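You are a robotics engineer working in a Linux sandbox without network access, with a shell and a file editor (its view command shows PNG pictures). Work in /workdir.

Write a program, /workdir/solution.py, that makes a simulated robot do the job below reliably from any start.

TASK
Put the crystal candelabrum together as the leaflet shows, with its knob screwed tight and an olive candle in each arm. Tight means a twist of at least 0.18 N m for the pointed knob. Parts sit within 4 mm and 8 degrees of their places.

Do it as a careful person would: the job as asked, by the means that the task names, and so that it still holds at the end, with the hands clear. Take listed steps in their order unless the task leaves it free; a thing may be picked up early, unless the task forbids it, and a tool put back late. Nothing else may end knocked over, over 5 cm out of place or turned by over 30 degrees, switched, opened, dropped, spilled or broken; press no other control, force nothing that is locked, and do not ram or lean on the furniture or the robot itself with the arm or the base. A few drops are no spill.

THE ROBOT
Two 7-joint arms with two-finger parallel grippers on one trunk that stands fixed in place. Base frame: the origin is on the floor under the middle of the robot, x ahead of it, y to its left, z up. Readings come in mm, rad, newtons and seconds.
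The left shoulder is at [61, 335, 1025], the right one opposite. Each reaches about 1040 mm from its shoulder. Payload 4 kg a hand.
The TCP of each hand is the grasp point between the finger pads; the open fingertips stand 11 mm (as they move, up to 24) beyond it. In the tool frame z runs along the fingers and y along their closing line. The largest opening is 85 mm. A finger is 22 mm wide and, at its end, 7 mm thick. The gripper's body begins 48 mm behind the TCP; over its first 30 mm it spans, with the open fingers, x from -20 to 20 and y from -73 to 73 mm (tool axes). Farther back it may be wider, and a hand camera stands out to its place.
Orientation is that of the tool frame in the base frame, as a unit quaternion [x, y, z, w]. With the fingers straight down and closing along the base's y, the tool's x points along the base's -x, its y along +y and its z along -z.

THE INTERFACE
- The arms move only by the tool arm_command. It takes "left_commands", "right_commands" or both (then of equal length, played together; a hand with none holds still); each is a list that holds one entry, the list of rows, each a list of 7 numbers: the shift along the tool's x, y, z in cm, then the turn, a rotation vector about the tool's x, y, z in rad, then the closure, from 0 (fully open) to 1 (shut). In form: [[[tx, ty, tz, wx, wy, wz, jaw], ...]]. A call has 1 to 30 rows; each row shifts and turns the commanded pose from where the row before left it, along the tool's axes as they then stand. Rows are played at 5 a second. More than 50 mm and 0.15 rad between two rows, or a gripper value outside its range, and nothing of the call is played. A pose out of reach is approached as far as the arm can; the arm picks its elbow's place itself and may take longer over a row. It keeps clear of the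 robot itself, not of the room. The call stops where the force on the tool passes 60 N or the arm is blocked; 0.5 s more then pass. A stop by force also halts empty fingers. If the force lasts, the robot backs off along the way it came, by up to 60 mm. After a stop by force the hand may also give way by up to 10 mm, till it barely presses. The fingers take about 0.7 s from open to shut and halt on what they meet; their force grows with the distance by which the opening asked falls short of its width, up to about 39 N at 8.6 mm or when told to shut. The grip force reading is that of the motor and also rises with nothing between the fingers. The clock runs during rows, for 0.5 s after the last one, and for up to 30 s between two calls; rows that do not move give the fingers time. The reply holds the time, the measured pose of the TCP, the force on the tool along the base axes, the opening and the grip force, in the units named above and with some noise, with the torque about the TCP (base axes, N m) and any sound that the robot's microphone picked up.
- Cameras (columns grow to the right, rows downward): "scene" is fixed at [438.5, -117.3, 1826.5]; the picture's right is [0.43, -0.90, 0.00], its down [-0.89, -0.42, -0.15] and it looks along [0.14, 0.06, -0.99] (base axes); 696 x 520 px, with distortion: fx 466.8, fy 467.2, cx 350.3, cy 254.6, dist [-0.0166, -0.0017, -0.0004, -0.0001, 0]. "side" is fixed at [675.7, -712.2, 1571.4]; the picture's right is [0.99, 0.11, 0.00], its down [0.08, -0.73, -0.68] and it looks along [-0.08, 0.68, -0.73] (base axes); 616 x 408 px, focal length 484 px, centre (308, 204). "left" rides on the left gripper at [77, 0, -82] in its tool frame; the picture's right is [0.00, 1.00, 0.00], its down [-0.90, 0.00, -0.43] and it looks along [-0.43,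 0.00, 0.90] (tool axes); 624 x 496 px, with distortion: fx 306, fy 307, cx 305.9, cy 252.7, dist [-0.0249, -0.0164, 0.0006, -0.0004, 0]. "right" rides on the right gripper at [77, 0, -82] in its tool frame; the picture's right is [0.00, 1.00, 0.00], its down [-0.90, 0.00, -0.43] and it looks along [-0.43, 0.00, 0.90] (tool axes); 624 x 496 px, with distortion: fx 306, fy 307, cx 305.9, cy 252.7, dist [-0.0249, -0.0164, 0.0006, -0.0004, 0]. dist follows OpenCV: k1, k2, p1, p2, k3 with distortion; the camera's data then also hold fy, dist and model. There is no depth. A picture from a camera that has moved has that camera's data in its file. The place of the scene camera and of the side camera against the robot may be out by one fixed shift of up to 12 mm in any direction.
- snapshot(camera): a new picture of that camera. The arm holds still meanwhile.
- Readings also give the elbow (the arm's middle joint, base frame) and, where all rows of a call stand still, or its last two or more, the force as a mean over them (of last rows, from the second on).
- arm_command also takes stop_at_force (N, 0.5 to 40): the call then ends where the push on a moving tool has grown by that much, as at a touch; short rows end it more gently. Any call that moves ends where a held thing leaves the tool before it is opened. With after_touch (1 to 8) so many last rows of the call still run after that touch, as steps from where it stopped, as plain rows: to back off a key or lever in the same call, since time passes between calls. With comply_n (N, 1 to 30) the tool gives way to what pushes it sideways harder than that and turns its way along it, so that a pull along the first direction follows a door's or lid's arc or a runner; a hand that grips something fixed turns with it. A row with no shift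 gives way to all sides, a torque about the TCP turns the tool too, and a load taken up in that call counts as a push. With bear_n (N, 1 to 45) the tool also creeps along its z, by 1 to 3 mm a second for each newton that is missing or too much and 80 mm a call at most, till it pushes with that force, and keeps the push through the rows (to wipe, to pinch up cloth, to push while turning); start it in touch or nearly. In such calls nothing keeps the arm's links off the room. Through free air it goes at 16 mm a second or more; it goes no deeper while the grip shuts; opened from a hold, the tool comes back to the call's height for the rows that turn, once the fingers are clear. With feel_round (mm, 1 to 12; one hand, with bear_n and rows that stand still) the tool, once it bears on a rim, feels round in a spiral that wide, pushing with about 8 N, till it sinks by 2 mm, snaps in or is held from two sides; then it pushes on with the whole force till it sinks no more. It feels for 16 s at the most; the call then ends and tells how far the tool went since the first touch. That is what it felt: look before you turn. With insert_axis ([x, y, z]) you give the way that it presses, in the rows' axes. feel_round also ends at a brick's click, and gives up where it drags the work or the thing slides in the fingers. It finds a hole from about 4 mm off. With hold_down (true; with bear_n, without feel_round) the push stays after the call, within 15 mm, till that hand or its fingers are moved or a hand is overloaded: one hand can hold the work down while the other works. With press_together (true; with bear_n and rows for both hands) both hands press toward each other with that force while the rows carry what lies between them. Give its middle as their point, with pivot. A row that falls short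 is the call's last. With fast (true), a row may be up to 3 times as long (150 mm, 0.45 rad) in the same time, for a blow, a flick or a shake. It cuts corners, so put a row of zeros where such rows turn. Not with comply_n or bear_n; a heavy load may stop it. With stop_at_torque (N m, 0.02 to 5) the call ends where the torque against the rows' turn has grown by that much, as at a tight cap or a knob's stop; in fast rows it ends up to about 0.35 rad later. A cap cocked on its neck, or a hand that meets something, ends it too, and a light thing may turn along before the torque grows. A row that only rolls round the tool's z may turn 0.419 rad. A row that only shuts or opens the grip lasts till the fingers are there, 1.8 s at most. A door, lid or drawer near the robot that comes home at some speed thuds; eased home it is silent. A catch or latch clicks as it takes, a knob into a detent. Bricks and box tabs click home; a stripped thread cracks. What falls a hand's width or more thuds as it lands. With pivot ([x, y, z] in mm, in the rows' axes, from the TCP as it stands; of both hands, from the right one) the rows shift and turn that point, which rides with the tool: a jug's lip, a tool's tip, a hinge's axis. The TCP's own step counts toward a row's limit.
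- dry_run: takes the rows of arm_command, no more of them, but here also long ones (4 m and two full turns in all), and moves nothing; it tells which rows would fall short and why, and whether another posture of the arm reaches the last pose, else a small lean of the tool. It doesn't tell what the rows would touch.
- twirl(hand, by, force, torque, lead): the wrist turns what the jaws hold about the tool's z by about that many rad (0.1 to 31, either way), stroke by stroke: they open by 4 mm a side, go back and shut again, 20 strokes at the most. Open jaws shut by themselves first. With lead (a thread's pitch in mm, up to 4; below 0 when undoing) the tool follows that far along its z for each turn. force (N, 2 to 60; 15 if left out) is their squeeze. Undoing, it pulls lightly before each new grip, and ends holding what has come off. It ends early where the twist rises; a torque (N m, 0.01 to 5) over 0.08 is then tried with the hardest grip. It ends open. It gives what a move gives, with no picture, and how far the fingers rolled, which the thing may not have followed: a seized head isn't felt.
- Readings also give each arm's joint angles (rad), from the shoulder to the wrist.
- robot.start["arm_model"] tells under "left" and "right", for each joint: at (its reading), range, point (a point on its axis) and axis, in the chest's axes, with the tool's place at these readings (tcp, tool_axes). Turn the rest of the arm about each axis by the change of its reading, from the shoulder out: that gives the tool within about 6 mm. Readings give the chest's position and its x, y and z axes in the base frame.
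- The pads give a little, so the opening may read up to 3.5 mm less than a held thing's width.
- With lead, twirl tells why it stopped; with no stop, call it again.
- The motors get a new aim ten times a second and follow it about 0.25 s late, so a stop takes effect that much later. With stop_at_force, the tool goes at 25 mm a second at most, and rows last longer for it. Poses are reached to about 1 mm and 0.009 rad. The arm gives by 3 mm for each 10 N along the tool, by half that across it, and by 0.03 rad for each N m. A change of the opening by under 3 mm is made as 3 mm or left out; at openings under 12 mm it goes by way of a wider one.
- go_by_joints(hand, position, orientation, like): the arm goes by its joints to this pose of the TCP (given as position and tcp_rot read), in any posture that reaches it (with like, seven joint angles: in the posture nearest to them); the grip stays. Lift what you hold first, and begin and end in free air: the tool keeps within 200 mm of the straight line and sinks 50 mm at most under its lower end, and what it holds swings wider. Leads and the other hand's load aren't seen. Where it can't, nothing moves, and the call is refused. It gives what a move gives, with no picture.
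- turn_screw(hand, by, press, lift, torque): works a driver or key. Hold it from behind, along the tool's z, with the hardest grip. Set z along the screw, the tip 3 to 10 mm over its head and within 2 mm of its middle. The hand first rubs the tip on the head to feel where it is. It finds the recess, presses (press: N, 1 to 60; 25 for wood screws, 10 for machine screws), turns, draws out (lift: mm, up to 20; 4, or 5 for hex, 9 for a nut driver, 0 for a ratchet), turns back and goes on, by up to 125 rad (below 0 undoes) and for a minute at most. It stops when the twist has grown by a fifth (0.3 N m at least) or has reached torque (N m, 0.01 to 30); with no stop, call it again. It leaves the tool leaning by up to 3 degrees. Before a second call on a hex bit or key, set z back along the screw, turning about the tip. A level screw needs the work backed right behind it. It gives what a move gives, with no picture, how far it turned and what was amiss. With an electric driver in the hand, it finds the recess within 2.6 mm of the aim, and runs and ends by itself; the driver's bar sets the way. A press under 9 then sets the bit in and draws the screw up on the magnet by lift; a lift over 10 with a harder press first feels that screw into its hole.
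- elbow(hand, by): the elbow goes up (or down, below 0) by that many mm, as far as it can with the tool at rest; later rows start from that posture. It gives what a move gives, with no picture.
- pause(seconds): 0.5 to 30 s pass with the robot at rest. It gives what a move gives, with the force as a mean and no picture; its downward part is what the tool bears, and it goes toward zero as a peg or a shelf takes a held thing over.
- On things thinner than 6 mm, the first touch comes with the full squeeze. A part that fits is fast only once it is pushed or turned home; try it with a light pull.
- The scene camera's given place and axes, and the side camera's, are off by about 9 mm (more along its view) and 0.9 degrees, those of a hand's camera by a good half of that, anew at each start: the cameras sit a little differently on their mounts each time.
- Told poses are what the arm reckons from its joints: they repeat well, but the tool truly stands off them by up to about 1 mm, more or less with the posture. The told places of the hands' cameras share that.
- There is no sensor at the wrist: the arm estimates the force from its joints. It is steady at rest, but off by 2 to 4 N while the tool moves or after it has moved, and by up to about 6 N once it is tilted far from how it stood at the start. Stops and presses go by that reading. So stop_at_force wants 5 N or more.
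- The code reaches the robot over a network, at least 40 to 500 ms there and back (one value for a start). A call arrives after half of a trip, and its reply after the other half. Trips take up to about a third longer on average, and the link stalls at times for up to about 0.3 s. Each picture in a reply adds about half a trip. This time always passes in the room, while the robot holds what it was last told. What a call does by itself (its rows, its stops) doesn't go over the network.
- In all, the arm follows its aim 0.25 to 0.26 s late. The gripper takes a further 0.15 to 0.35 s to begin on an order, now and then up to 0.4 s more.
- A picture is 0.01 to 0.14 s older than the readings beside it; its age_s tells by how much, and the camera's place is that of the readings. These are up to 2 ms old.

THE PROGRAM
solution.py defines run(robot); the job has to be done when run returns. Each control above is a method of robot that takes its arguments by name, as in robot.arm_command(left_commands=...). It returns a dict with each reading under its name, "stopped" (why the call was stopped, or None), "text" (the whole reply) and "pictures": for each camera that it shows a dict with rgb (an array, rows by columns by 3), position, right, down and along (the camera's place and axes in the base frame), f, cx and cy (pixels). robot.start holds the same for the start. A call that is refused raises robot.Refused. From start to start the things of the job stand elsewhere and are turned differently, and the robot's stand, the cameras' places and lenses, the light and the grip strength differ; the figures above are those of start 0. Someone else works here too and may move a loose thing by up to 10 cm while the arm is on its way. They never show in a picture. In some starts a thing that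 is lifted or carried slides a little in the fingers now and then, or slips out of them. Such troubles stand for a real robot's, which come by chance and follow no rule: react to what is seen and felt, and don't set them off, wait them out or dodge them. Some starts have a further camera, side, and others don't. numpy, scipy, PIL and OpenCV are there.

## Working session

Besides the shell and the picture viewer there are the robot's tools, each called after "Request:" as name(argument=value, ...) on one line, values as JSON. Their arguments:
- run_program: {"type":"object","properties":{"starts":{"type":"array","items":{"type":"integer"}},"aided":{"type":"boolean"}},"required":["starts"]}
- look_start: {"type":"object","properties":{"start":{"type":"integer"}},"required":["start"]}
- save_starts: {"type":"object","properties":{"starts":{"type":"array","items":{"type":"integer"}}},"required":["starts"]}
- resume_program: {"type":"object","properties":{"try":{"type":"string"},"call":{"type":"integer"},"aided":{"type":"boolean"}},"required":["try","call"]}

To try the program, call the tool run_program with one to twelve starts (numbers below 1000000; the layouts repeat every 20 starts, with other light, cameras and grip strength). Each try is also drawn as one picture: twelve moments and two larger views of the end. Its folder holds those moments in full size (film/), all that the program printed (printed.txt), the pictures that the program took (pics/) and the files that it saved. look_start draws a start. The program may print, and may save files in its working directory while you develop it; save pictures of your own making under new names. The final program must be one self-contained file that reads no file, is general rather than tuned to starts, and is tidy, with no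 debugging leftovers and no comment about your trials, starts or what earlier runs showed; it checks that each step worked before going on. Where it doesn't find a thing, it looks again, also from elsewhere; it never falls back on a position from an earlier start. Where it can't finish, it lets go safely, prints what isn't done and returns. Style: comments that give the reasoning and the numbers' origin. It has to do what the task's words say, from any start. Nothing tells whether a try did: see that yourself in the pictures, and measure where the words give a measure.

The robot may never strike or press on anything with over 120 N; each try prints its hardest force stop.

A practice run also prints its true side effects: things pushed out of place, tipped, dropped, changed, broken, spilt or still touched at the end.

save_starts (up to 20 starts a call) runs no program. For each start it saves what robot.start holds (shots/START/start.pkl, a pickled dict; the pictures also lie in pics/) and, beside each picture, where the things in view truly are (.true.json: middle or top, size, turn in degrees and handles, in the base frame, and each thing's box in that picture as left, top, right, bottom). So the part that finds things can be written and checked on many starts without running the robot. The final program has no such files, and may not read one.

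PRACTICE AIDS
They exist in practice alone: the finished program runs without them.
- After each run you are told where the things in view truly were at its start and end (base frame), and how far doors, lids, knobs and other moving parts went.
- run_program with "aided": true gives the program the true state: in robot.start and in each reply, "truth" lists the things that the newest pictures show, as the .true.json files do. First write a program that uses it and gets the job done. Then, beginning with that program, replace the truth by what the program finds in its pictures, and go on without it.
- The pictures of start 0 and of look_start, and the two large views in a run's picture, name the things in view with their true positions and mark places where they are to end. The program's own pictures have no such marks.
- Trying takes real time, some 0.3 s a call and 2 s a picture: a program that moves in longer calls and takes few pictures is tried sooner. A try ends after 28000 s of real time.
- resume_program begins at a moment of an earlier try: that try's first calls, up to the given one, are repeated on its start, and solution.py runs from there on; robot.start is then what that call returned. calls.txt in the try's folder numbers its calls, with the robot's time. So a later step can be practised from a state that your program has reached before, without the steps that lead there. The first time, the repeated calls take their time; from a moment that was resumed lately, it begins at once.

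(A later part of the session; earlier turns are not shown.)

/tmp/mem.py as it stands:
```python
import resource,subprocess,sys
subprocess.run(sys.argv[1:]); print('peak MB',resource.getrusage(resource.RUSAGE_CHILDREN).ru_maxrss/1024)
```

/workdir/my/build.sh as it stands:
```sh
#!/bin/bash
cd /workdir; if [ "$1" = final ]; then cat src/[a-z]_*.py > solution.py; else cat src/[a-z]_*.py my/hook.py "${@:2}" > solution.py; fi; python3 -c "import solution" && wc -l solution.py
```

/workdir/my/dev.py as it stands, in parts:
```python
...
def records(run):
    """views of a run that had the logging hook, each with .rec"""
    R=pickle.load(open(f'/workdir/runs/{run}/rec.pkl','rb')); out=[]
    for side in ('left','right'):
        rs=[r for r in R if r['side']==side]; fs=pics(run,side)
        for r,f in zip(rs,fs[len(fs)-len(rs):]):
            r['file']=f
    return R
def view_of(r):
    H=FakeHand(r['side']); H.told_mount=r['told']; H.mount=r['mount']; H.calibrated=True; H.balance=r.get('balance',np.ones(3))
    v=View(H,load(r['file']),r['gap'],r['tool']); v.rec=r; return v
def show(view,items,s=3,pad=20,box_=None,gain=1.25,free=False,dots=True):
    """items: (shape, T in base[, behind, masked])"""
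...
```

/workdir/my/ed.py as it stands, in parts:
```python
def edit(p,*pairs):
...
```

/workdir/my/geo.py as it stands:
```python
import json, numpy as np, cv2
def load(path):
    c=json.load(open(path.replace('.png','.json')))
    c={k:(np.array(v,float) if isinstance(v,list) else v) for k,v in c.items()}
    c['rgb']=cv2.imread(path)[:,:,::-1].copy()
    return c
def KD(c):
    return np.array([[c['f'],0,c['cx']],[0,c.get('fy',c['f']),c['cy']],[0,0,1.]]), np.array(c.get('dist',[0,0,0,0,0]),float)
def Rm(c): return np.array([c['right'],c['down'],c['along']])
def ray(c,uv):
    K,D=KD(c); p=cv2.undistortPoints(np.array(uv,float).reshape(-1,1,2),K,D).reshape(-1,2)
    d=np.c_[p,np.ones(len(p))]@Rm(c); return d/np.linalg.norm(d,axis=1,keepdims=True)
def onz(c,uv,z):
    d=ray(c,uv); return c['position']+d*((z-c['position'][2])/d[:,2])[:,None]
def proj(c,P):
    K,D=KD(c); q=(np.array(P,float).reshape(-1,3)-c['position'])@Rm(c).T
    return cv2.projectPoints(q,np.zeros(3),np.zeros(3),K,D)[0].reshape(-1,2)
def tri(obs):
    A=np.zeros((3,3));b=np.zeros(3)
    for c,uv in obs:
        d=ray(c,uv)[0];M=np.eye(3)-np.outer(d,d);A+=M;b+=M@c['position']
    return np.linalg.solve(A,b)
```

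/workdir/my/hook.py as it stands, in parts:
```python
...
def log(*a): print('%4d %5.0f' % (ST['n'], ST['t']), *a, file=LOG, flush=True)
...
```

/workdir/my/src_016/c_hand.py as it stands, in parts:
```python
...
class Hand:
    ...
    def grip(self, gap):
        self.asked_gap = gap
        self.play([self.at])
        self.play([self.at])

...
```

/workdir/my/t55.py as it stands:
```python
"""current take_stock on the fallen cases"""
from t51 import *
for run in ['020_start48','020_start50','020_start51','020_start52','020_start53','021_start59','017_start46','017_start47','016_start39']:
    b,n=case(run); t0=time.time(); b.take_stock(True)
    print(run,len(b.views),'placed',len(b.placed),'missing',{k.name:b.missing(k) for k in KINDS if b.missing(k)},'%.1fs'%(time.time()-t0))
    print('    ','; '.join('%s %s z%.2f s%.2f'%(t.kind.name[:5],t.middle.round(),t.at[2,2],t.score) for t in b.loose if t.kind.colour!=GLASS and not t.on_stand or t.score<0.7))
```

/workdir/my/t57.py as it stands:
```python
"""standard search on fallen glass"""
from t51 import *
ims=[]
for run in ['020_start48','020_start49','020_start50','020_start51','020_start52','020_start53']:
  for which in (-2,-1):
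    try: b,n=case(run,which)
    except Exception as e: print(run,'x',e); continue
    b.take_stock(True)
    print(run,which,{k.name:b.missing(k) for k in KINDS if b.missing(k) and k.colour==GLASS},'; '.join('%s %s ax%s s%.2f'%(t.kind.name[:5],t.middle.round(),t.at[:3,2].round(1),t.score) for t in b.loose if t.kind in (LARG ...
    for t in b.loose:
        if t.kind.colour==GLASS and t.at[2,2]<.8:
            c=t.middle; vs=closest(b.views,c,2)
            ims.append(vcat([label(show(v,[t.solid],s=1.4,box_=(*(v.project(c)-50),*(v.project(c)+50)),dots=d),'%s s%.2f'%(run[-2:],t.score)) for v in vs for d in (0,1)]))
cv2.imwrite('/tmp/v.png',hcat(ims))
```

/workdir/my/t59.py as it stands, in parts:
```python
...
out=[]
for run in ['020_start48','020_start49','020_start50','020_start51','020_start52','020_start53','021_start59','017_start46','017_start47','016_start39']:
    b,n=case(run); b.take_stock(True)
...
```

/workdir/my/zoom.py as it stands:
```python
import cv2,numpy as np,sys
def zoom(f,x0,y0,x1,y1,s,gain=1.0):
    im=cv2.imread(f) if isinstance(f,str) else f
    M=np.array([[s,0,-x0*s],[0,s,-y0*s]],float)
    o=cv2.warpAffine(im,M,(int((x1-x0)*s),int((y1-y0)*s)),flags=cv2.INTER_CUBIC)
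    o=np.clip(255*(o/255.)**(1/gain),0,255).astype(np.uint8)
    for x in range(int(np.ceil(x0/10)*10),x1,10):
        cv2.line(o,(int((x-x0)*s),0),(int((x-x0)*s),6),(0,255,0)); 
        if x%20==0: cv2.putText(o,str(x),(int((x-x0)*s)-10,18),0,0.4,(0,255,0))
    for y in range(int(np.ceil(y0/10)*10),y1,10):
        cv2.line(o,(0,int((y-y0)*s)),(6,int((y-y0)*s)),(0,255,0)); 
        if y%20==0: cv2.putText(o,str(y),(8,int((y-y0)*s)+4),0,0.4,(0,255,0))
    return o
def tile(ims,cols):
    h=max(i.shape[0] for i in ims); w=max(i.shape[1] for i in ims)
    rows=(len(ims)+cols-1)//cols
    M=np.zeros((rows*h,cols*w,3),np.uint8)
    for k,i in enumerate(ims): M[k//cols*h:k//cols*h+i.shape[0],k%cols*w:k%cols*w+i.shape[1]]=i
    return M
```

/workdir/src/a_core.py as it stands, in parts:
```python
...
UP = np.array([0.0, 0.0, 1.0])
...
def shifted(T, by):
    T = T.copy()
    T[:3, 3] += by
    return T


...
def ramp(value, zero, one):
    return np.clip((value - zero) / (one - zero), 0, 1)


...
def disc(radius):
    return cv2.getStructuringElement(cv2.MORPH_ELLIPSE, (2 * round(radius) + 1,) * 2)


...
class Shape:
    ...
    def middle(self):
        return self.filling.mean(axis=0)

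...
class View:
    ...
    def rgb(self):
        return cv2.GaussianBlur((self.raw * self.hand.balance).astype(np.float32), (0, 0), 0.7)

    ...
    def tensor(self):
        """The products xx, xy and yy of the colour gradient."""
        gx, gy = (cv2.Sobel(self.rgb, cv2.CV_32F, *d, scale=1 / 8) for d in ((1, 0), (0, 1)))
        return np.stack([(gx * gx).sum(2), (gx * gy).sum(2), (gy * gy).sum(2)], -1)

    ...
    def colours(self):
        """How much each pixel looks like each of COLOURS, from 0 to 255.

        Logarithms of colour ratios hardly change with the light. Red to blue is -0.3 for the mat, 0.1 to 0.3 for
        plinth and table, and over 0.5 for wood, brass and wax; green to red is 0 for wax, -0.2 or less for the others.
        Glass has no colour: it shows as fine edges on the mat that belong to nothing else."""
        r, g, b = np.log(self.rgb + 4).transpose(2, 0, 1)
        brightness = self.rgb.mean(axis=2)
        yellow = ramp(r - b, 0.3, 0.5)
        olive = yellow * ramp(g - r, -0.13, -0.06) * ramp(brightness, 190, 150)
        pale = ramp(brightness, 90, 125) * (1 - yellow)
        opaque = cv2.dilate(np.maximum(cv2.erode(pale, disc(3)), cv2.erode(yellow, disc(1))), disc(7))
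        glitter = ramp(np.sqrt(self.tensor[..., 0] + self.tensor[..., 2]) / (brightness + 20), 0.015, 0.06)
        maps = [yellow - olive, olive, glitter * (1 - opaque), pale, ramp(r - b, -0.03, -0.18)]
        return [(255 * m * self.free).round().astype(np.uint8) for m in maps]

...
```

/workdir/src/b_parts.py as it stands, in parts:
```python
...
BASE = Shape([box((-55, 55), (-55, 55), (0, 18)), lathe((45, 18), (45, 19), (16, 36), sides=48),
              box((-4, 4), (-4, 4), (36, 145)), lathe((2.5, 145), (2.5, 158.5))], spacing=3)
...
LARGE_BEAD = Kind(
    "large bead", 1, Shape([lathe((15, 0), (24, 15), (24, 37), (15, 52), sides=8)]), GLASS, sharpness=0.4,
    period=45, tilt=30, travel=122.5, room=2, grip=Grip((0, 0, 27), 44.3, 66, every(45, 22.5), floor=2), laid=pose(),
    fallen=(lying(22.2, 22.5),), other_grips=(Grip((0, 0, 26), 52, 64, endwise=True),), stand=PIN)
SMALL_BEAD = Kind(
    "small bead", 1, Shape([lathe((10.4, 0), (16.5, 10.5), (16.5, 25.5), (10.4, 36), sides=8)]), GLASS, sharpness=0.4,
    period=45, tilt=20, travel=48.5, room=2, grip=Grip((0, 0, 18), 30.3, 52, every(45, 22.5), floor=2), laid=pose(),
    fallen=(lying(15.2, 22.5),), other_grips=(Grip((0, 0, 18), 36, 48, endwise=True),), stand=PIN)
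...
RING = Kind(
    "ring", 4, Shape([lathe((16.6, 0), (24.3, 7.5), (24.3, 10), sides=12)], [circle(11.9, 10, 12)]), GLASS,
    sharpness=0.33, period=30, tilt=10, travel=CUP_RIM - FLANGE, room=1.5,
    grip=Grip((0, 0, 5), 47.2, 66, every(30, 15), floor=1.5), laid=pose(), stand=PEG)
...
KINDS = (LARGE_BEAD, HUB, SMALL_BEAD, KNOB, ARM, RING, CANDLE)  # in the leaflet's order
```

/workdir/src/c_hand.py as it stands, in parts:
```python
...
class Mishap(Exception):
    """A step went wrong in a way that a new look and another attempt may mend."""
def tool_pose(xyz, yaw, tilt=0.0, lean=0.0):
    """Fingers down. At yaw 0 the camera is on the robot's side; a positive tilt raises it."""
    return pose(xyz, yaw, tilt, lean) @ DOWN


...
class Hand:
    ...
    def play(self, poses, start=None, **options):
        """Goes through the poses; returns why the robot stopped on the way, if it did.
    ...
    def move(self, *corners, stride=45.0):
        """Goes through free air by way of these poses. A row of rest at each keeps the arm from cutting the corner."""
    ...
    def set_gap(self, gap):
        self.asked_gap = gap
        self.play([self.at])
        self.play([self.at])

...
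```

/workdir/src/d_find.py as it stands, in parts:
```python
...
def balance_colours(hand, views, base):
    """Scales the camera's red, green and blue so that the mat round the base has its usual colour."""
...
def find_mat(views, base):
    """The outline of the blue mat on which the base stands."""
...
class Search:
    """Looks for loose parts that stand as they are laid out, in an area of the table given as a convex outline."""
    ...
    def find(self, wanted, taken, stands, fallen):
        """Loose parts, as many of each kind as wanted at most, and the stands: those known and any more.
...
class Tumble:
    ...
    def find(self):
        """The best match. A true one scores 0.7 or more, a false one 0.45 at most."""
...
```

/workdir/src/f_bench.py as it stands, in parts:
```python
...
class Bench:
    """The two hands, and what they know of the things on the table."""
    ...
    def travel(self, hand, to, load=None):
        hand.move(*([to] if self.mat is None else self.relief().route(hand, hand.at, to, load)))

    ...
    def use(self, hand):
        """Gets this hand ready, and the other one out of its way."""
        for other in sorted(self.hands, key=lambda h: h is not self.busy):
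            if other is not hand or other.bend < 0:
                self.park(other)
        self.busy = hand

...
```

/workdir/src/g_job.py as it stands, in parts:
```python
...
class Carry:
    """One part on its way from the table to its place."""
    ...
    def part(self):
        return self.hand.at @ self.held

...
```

```bash
cd /workdir; cat > my/t64.py <<'EOF'
"""glass scores (true min / best false) in later surveys, with colour balance; variants of the opaque mask"""
from dev import *
import dev
TRUE={LARGE_BEAD:[(670,125)],SMALL_BEAD:[(660,-135)],RING:[(x,y) for x in (710,792) for y in (-220,-315)]}
def colours(self,lo,er,di):
    r, g, b = np.log(self.rgb + 4).transpose(2, 0, 1)
    brightness = self.rgb.mean(axis=2)
    yellow = ramp(r - b, 0.3, 0.5)
    olive = yellow * ramp(g - r, -0.13, -0.06) * ramp(brightness, 190, 150)
    pale = ramp(brightness, 90, 125) * (1 - yellow)
    opaque = cv2.dilate(np.maximum(cv2.erode(pale, disc(3)), cv2.erode(ramp(r-b,lo,lo+.2), disc(er))), disc(di))
    glitter = ramp(np.sqrt(self.tensor[..., 0] + self.tensor[..., 2]) / (brightness + 20), 0.015, 0.06)
    maps = [yellow - olive, olive, glitter * (1 - opaque), pale, ramp(r - b, -0.03, -0.18)]
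    return [(255 * m * self.free).round().astype(np.uint8) for m in maps]
VAR=[(0.3,1,7),(0.4,1,6),(0.3,2,7),(0.4,2,6)]
runs=['016_start36','017_start42','020_start51','020_start52','021_start55','024_start66','024_start71','025_start72','025_start75','025_start78','025_start79','025_start73']
k,n=map(int,sys.argv[1:3])
for run in runs[k::n]:
    A=[r for r in records(run) if r['tag'].startswith('survey')]; R=[r for r in A if r['n']<33]; R2=[r for r in A if r['n']>=33][:8]
    base=[T for kk,T in R[0]['items'] if kk=='base'][0]; H={}
    V=[[view_of(r) for r in X] for X in (R,R2)]
    for v in V[0]+V[1]: v.hand=H.setdefault(v.rec['side'],v.hand)
    for h in H.values(): balance_colours(h,[v for v in V[0] if v.hand is h],base)
    mat=find_mat(V[0],base)
    for i,vs in enumerate(V):
      if not vs or i and R2[0]['n']>75: continue
      out=[]
      for var in VAR:
        for v in vs: v.colours=colours(v,*var)
        S=Search(vs,mat,base[2,3])
        things,st=S.find({k:k.count+2*(k.colour==GLASS) for k in KINDS},[(BASE,base)],[],False)
        sc=[min([max([t.score for t in things if t.kind is k and np.linalg.norm(t.middle[:2]-p)<7] or [0]) for p in TRUE[k]]) for k in TRUE]
        false=max([t.score for t in things if t.kind in TRUE and min(np.linalg.norm(t.middle[:2]-p) for p in TRUE[t.kind])>=7] or [0])
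        out.append(' '.join('%.2f'%s for s in sc)+' f%.2f'%false)
      print(run[-2:],i,*out,sep=' | ',flush=True)
EOF
(python3 my/t64.py 0 2 > /tmp/a.txt 2>&1 &); python3 my/t64.py 1 2 > /tmp/b.txt 2>&1; sleep 20; sort /tmp/a.txt /tmp/b.txt
```

```text
36 | 0 | 0.84 0.63 0.52 f0.00 | 1.03 1.10 0.74 f0.00 | 1.06 1.03 0.70 f0.00 | 1.08 1.28 0.81 f0.00
42 | 0 | 0.67 0.67 0.53 f0.00 | 0.84 1.15 0.73 f0.00 | 0.87 1.15 0.69 f0.00 | 0.90 1.41 0.79 f0.00
51 | 0 | 0.70 0.64 0.59 f0.00 | 0.87 1.07 0.82 f0.00 | 0.90 1.08 0.77 f0.00 | 0.95 1.31 0.87 f0.00
51 | 1 | 0.72 0.90 0.65 f0.00 | 0.91 1.34 0.77 f0.00 | 0.93 1.36 0.74 f0.00 | 0.98 1.47 0.81 f0.00
52 | 0 | 0.67 0.72 0.74 f0.00 | 0.89 1.29 0.98 f0.00 | 0.93 1.26 0.94 f0.00 | 0.97 1.50 1.06 f0.00
55 | 0 | 0.77 0.95 0.54 f0.00 | 0.97 1.34 0.72 f0.00 | 1.01 1.34 0.69 f0.00 | 1.05 1.50 0.77 f0.00
55 | 1 | 0.74 1.17 0.88 f0.00 | 0.91 1.44 0.99 f0.00 | 0.94 1.41 0.96 f0.00 | 0.95 1.53 1.01 f0.00
66 | 0 | 0.65 0.57 0.00 f0.00 | 0.88 1.03 0.48 f0.00 | 0.92 0.99 0.00 f0.00 | 0.99 1.20 0.53 f0.00
66 | 1 | 0.70 0.93 0.70 f0.00 | 0.92 1.30 0.81 f0.00 | 0.92 1.28 0.78 f0.00 | 0.96 1.41 0.84 f0.00
71 | 0 | 0.85 0.75 0.54 f0.00 | 1.01 1.13 0.70 f0.00 | 1.01 1.08 0.68 f0.00 | 1.02 1.26 0.75 f0.00
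72 | 0 | 0.74 0.91 0.55 f0.00 | 0.92 1.35 0.72 f0.00 | 0.95 1.27 0.68 f0.00 | 1.00 1.48 0.75 f0.00
72 | 1 | 0.83 1.51 0.97 f0.00 | 1.00 1.84 1.06 f0.00 | 1.02 1.81 1.03 f0.00 | 1.05 1.90 1.08 f0.00
73 | 0 | 0.92 0.95 0.58 f0.00 | 1.09 1.28 0.72 f0.00 | 1.11 1.28 0.70 f0.00 | 1.14 1.44 0.74 f0.00
75 | 0 | 0.77 0.77 0.54 f0.00 | 0.98 1.22 0.72 f0.00 | 0.99 1.18 0.70 f0.00 | 1.07 1.43 0.77 f0.00
75 | 1 | 0.00 1.09 0.67 f0.00 | 0.00 1.41 0.77 f0.00 | 0.00 1.38 0.75 f0.00 | 0.00 1.46 0.80 f0.00
78 | 0 | 0.79 0.76 0.00 f0.00 | 0.98 1.24 0.62 f0.00 | 0.99 1.20 0.58 f0.00 | 1.03 1.49 0.69 f0.00
78 | 1 | 0.65 1.38 1.03 f0.00 | 0.89 1.73 1.11 f0.00 | 0.90 1.72 1.09 f0.00 | 0.98 1.84 1.12 f0.00
79 | 0 | 0.95 0.89 0.59 f0.00 | 1.16 1.40 0.80 f0.00 | 1.20 1.38 0.78 f0.00 | 1.24 1.65 0.86 f0.00
79 | 1 | 0.00 1.59 1.16 f0.00 | 0.00 2.00 1.24 f0.00 | 0.00 2.01 1.22 f0.00 | 0.00 2.13 1.28 f0.00
```

```bash
cd /workdir/my; python3 - <<'EOF'
from ed import edit
edit('src/a_core.py',
('''        opaque = cv2.dilate(np.maximum(cv2.erode(pale, disc(3)), cv2.erode(yellow, disc(1))), disc(7))
''','''        opaque = cv2.dilate(np.maximum(cv2.erode(pale, disc(3)), cv2.erode(ramp(r - b, 0.4, 0.6), disc(2))), disc(6))
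'''))
edit('my/dev.py',('''            r['file']=f
''','''            r['file']=f
        first=[r for r in rs if r['tag'].startswith('survey') and r['n']<33]
        if first and 'balance' not in rs[0]:
            vs=[view_of(r) for r in first]; balance_colours(vs[0].hand,vs,[T for k,T in first[0]['items'] if k=='base'][0])
            for r in rs: r['balance']=vs[0].hand.balance
'''))
EOF
cd ..; (python3 my/t55.py > /tmp/a.txt 2>&1 &); python3 my/t57.py; cat /tmp/a.txt
```

```text
020_start48 -2 {'large bead': 1} small [ 650. -180.  762.] ax[-0.1 -1.   0. ] s1.27
020_start48 -1 {} small [ 651. -180.  760.] ax[-0.1 -1.  -0. ] s1.07; large [753.   5. 766.] ax[-0.5  0.8  0. ] s0.61
020_start49 -2 {} large [670. 125. 770.] ax[0. 0. 1.] s1.47; small [ 668. -112.  761.] ax[-0.6 -0.8  0. ] s1.09
020_start49 -1 {} large [670. 125. 770.] ax[0. 0. 1.] s1.37; small [ 671. -113.  758.] ax[-0.5 -0.9  0. ] s1.18
020_start50 -2 {} small [ 660. -134.  764.] ax[0. 0. 1.] s2.50; large [615.  91. 767.] ax[-0.7  0.7 -0. ] s0.61
020_start50 -1 {} small [ 659. -135.  764.] ax[0. 0. 1.] s1.87; large [614.  91. 768.] ax[-0.9  0.5  0.1] s0.68
020_start51 -2 {} small [ 660. -136.  763.] ax[0. 0. 1.] s1.95; large [671. 126. 770.] ax[0. 0. 1.] s1.32
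020_start51 -1 {} small [ 659. -137.  763.] ax[0. 0. 1.] s1.54; large [670. 127. 770.] ax[0. 0. 1.] s1.03
020_start52 -2 {'ring': 1} large [669. 125. 770.] ax[0. 0. 1.] s1.58; small [ 614. -131.  761.] ax[-0.7  0.7  0. ] s0.91
020_start52 -1 {'ring': 1} large [669. 125. 770.] ax[0. 0. 1.] s1.40; small [ 614. -131.  760.] ax[-0.7  0.7 -0. ] s1.18
020_start53 -2 {} small [ 659. -136.  764.] ax[0. 0. 1.] s2.59; large [669. 126. 770.] ax[0. 0. 1.] s1.74
020_start53 -1 {} small [ 659. -136.  764.] ax[0. 0. 1.] s2.38; large [669. 125. 770.] ax[0. 0. 1.] s1.55
020_start48 8 placed 0 missing {} 13.2s
     hub [576. 125. 756.] z1.00 s0.97; knob [ 576. -135.  756.] z1.00 s1.17; large [753.   5. 766.] z0.00 s0.61; arm [611. 143. 758.] z0.17 s1.03; arm [678. 109. 765.] z-0.64 s0.93
020_start50 8 placed 0 missing {'candle': 1} 16.5s
     hub [574. 126. 757.] z1.00 s0.77; knob [ 576. -135.  757.] z1.00 s1.19; large [614.  91. 768.] z0.06 s0.68; arm [615. 141. 765.] z-0.23 s0.88; arm [655. 221. 773.] z-0.12 s0.75
020_start51 8 placed 0 missing {} 11.8s
     hub [575. 126. 756.] z1.00 s1.03; knob [ 576. -135.  756.] z1.00 s1.34; ring [675. -89. 750.] z1.00 s0.53; arm [606. 250. 762.] z0.44 s1.12; arm [720. 249. 762.] z0.47 s0.94
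020_start52 8 placed 0 missing {'arm': 1, 'ring': 1} 13.3s
     hub [575. 125. 756.] z1.00 s0.97; knob [ 565. -137.  757.] z1.00 s1.25; arm [748. 208. 758.] z0.12 s0.94
020_start53 8 placed 0 missing {} 14.0s
     hub [574. 125. 757.] z1.00 s1.02; knob [ 579. -119.  757.] z1.00 s1.22; arm [569. 211. 758.] z0.35 s0.87; arm [528. 249. 757.] z-0.23 s0.77
021_start59 8 placed 7 missing {} 8.2s
     arm [ 547. -109.  756.] z-0.12 s0.87
017_start46 8 placed 7 missing {} 7.8s
     arm [734. 256. 764.] z0.06 s0.98
017_start47 8 placed 5 missing {} 8.2s
     arm [621. 266. 763.] z0.48 s1.05
016_start39 8 placed 7 missing {} 1.7s
     arm [595. 153. 758.] z0.39 s0.88
```

View /tmp/v.png

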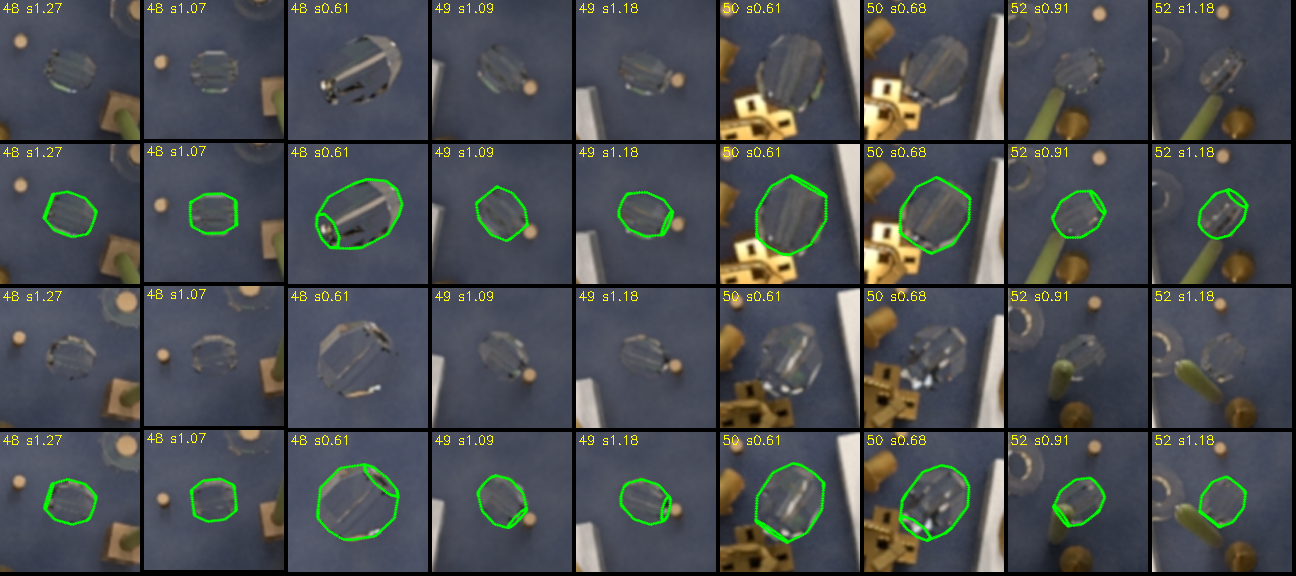

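```bash
cd /workdir; cat > my/exp4.py <<'EOF'


# ---- the whole job, with parts let go at lift-off
import os
N = int(os.getcwd().rstrip('/').split('start')[-1]) if 'start' in os.getcwd() else 0
_take = Carry.take
def take(c):
    if 'rng' not in ST:
        r = ST['rng'] = np.random.default_rng(N); ST['cap'] = 16; ST['count'] = {}
        ST['drops'] = {('arm', r.integers(2, 5)), [('candle', r.integers(1, 5)), ('arm', r.integers(2, 5)), ('ring', r.integers(1, 5)), ('small bead', 1), ('hub', 1), ('knob', 1), ('large bead', 1), ('candle', 2)][N % 8]}; log('DROPS', ST['drops'])
    r = ST['rng']; _take(c); k = c.kind.name; ST['count'][k] = ST['count'].get(k, 0) + 1
    if (k, ST['count'][k]) in ST['drops']:
        h = c.hand; more = r.choice([0, 15, 30, 50]) if k == 'arm' else r.choice([15, 40, 60])
        if more: h.move(shifted(h.at, more * UP))
        h.play([shifted(h.at, np.r_[r.normal(size=2) * 3, 0])])
        log('DROP', k, more, c.part[:3, 3]); h.set_gap(c.grip.opening); raise Mishap('let go on purpose')
Carry.take = take
_explore = Bench.explore
def explore(b):
    _explore(b)
    if N % 4 == 1:
        h = b.hands[0]; b.use(h); b.travel(h, tool_pose((700, -90, 1000), -169, 49, 15)); h.move(tool_pose((690, -100, 830), -169, 49, 15))
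        h.move(tool_pose((690, -100, 1020), -169, 49, 15), tool_pose((511, -3, 1040), -253, -39.5, -2.5)); log('FLIP', ST['rep']['right_joint angles'])
Bench.explore = explore
EOF
my/build.sh dev; timeout 570 python3 /tmp/mem.py python3 my/mock.py 3 drop:hub drop:arm drop:large_bead 2>&1 | tail -20; grep "stock\|MISHAP" /tmp/mock3/log.txt | cut -c1-220
```

```text
1883 solution.py
DROPPED large bead [744.4  63.5 767.3] -36.37516454278441
large bead: the held thing left the tool
DROPPED hub [582.7 115.  774.2] -146.94929991274054
hub: the held thing left the tool
DROPPED arm [560.  188.5 759.3] -25.659764135550464
arm: the held thing left the tool
arm: no arm could be taken as it lay
arm: the arm does not go into its place
arm: the arm does not go into its place
done: the candelabrum is together
peak MB 311.30078125
  30    47 stock 3.0s base [605.1  -9.9 746.9] 0.0 off [0.  1.7 0.1] bal [array([95., 90., 89.]), array([95., 90., 89.])] mat [ 520.1 -369.9] [865.1 350.1] missing {'candle': 1}
  55    72 stock 3.0s base [605.1  -9.9 746.9] 0.0 off [0.  1.7 0.1] bal [array([95., 90., 89.]), array([95., 90., 89.])] mat [ 520.1 -369.9] [865.1 350.1] missing {}
  63    84 MISHAP Mishap: the held thing left the tool
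  91   113 stock 3.1s base [605.1  -9.9 746.9] 0.0 off [0.  1.7 0.1] bal [array([95., 90., 89.]), array([95., 90., 89.])] mat [ 520.1 -369.9] [865.1 350.1] missing {}
 118   162 MISHAP Mishap: the held thing left the tool
 146   190 stock 7.8s base [605.1  -9.9 746.9] 0.0 off [0.  1.7 0.1] bal [array([95., 90., 89.]), array([95., 90., 89.])] mat [ 520.1 -369.9] [865.1 350.1] missing {}
 211   531 MISHAP Mishap: the held thing left the tool
 239   561 stock 8.0s base [605.1  -9.9 746.9] 0.0 off [0.  1.7 0.1] bal [array([95., 90., 89.]), array([95., 90., 89.])] mat [ 520.1 -369.9] [865.1 350.1] missing {}
 340   728 MISHAP Mishap: no arm could be taken as it lay
 366   755 stock 1.6s base [605.1  -9.9 746.9] 0.0 off [0.  1.7 0.1] bal [array([95., 90., 89.]), array([95., 90., 89.])] mat [ 520.1 -369.9] [865.1 350.1] missing {}
 471   910 MISHAP Mishap: the arm does not go into its place
 501   949 stock 1.6s base [605.1  -9.9 746.9] 0.0 off [0.  1.7 0.1] bal [array([95., 90., 89.]), array([95., 90., 89.])] mat [ 520.1 -369.9] [865.1 350.1] missing {}
 606  1103 MISHAP Mishap: the arm does not go into its place
 636  1141 stock 1.5s base [605.1  -9.9 746.9] 0.0 off [0.  1.7 0.1] bal [array([95., 90., 89.]), array([95., 90., 89.])] mat [ 520.1 -369.9] [865.1 350.1] missing {}
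```

```bash
cd /workdir; grep -v "NO PLAN\|^ *[0-9]* *[0-9]*       " /tmp/mock3/log.txt | awk '$1>=366 && $1<=395 || $1>=636 && $1<690' | cut -c1-170
```

```text
 366   755 stock 1.6s base [605.1  -9.9 746.9] 0.0 off [0.  1.7 0.1] bal [array([95., 90., 89.]), array([95., 90., 89.])] mat [ 520.1 -369.9] [865.1 350.1] missing {}
 368   758 PLAN 0.1s arm  (65.6, 0, 58) left from [710. 170. 757.] [114.2  44.8  20.5] to [583. -11. 838.] [112.3 -20.   -0. ]
 370   762   pre d [ 0.5 -0.1  0. ] [-179.8    5.8   66.7] s1.10 j7 74
 374   769   took gap 19.2 grip 0 held [ 0.1  0.  -0. ]
 376   774   part d [-1.7 -0.4 -0.4] [-0.1  0.1 -0.3] s0.87 j7 25
 376   774   guide d [-0.6 -2.   0. ] [603.9 -12.7 834.9] yaw -180.0 s0.57
 376   774    toward [ 0.6 -0.8  0. ]
 379   778   aim True [ 0.1 -0.   0. ] [-0.  0.  0.]
 380   781   lower True [-0.9  1.8 17.1] F [0 0 0]
 381   782     lean False [ 0.9 -0.5 17.1] F [0. 0. 0.] gap 19.2
 382   783     lean False [ 2.3 -1.6 17.1] F [0. 0. 0.] gap 19.2
 383   784     lean False [ 3.7 -2.2 17.1] F [0. 0. 0.] gap 19.2
 384   785     lean False [ 5.1 -2.4 17.1] F [0. 0. 0.] gap 19.2
 385   787     lean False [ 4.8 -1.9 17.2] F [0. 0. 0.] gap 19.2
 386   789   withdraw True [ 4.8 -1.9 22.7] F [0 0 0]
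 388   791   part d [-0.  -0.2  0.1] [-0.3 -0.2 -0. ] s0.87 j7 23
 388   791   guide d [-0.1 -0.2  0. ] [603.8 -12.9 834.9] yaw 180.0 s0.56
 388   791    toward [ 0.6 -0.8  0. ]
 391   796   aim True [-0.1 -0.1  0. ] [-0.1  0.1 -0. ]
 392   798   lower True [-0.7  1.9 17.3] F [0 0 0]
 393   799     lean False [ 1.1 -0.4 17.3] F [0. 0. 0.] gap 19.2
 394   800     lean False [ 2.5 -1.5 17.3] F [0. 0. 0.] gap 19.2
 395   802     lean False [ 3.9 -2.1 17.3] F [0. 0. 0.] gap 19.2
 636  1141 stock 1.5s base [605.1  -9.9 746.9] 0.0 off [0.  1.7 0.1] bal [array([95., 90., 89.]), array([95., 90., 89.])] mat [ 520.1 -369.9] [865.1 350.1] missing {}
 638  1144 PLAN 0.1s arm  (65.6, 0, 58) left from [701. 174. 758.] [135.2  48.3  23.5] to [582. -12. 838.] [112.4 -15.    0. ]
 640  1147   pre d [ 0.  -0.2  0. ] [-162.5    4.7   65.8] s1.10 j7 55
 644  1154   took gap 19.2 grip 0 held [ 0.   0.  -0.1]
 646  1159   part d [-1.4 -0.5 -0.4] [-0.1  0.  -0.2] s0.86 j7 26
 646  1159   guide d [ 0.1 -0.1  0. ] [603.9 -12.5 834.9] yaw 179.9 s0.59
 646  1159    toward [ 0.6 -0.8  0. ]
 649  1163   aim True [-0.   0.1  0.1] [ 0.1 -0.   0. ]
 650  1166   lower True [-0.8  1.7 17.4] F [0 0 0]
 651  1167     lean False [ 1.  -0.6 17.4] F [0. 0. 0.] gap 19.2
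 652  1168     lean False [ 2.4 -1.7 17.4] F [0. 0. 0.] gap 19.2
 653  1169     lean False [ 3.8 -2.3 17.4] F [0. 0. 0.] gap 19.2
 654  1171     lean False [ 5.2 -2.5 17.4] F [0. 0. 0.] gap 19.2
 655  1173     lean False [ 4.9 -1.9 17.4] F [0. 0. 0.] gap 19.2
 656  1174   withdraw True [ 4.9 -1.9 22.8] F [0 0 0]
 658  1176   part d [-0.  -0.1  0.1] [-0.2 -0.2 -0. ] s0.86 j7 24
 658  1176   guide d [-0.  -0.1  0. ] [603.9 -12.7 834.9] yaw -180.0 s0.54
 658  1176    toward [ 0.6 -0.8  0. ]
 661  1181   aim True [-0.  -0.1 -0. ] [0.  0.1 0. ]
 662  1183   lower True [-0.8  1.9 17.4] F [0 0 0]
 663  1184     lean False [ 1.  -0.5 17.4] F [0. 0. 0.] gap 19.2
 664  1185     lean False [ 2.4 -1.6 17.4] F [0. 0. 0.] gap 19.2
 665  1186     lean False [ 3.8 -2.2 17.4] F [0. 0. 0.] gap 19.2
 666  1188     lean False [ 5.2 -2.4 17.4] F [0. 0. 0.] gap 19.2
 667  1190     lean False [ 4.7 -2.  17.5] F [0. 0. 0.] gap 19.2
 668  1191   withdraw True [ 4.7 -2.  22.8] F [0 0 0]
 670  1193   part d [-0.   0.1 -0. ] [ 0.1 -0.  -0. ] s0.85 j7 26
 670  1193   guide d [0.3 0.1 0. ] [604.1 -12.6 834.9] yaw 179.9 s0.59
 670  1193    toward [ 0.6 -0.8  0. ]
 673  1197   aim True [-0. -0.  0.] [ 0.1 -0.  -0.1]
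 674  1200   lower True [-0.8  1.7 17.4] F [0 0 0]
 675  1201     lean False [ 1.  -0.6 17.4] F [0. 0. 0.] gap 19.2
 676  1202     lean False [ 2.4 -1.7 17.4] F [0. 0. 0.] gap 19.2
 677  1203     lean False [ 3.8 -2.3 17.4] F [0. 0. 0.] gap 19.2
 678  1204     lean False [ 5.2 -2.5 17.4] F [0. 0. 0.] gap 19.2
 679  1206     lean False [ 5.  -2.1 17.4] F [0. 0. 0.] gap 19.2
 680  1208   withdraw True [ 4.8 -0.6 22.8] F [0 0 0]
 682  1210   part d [ 0.1 -0.1  0. ] [-0.1 -0.1 -0. ] s0.87 j7 26
 682  1210   guide d [-0.2  0.1  0. ] [603.9 -12.5 834.9] yaw 179.9 s0.61
 682  1210    toward [ 0.6 -0.8  0. ]
 685  1214   aim True [0. 0. 0.] [0.1 0.  0.1]
 686  1217   lower True [-0.8  1.8 17.4] F [0 0 0]
 687  1218     lean False [ 1.  -0.5 14.9] F [0. 0. 0.] gap 19.2
 688  1220     lean False [ 0.7 -0.1 13. ] F [0. 0. 0.] gap 19.2
 689  1222   lower True [ 0.7 -0.1 -1.8] F [0 0 0]
```

```bash
cd /workdir; my/build.sh dev my/exp4.py; cp -r src my/src_026
```

```text
1907 solution.py
```

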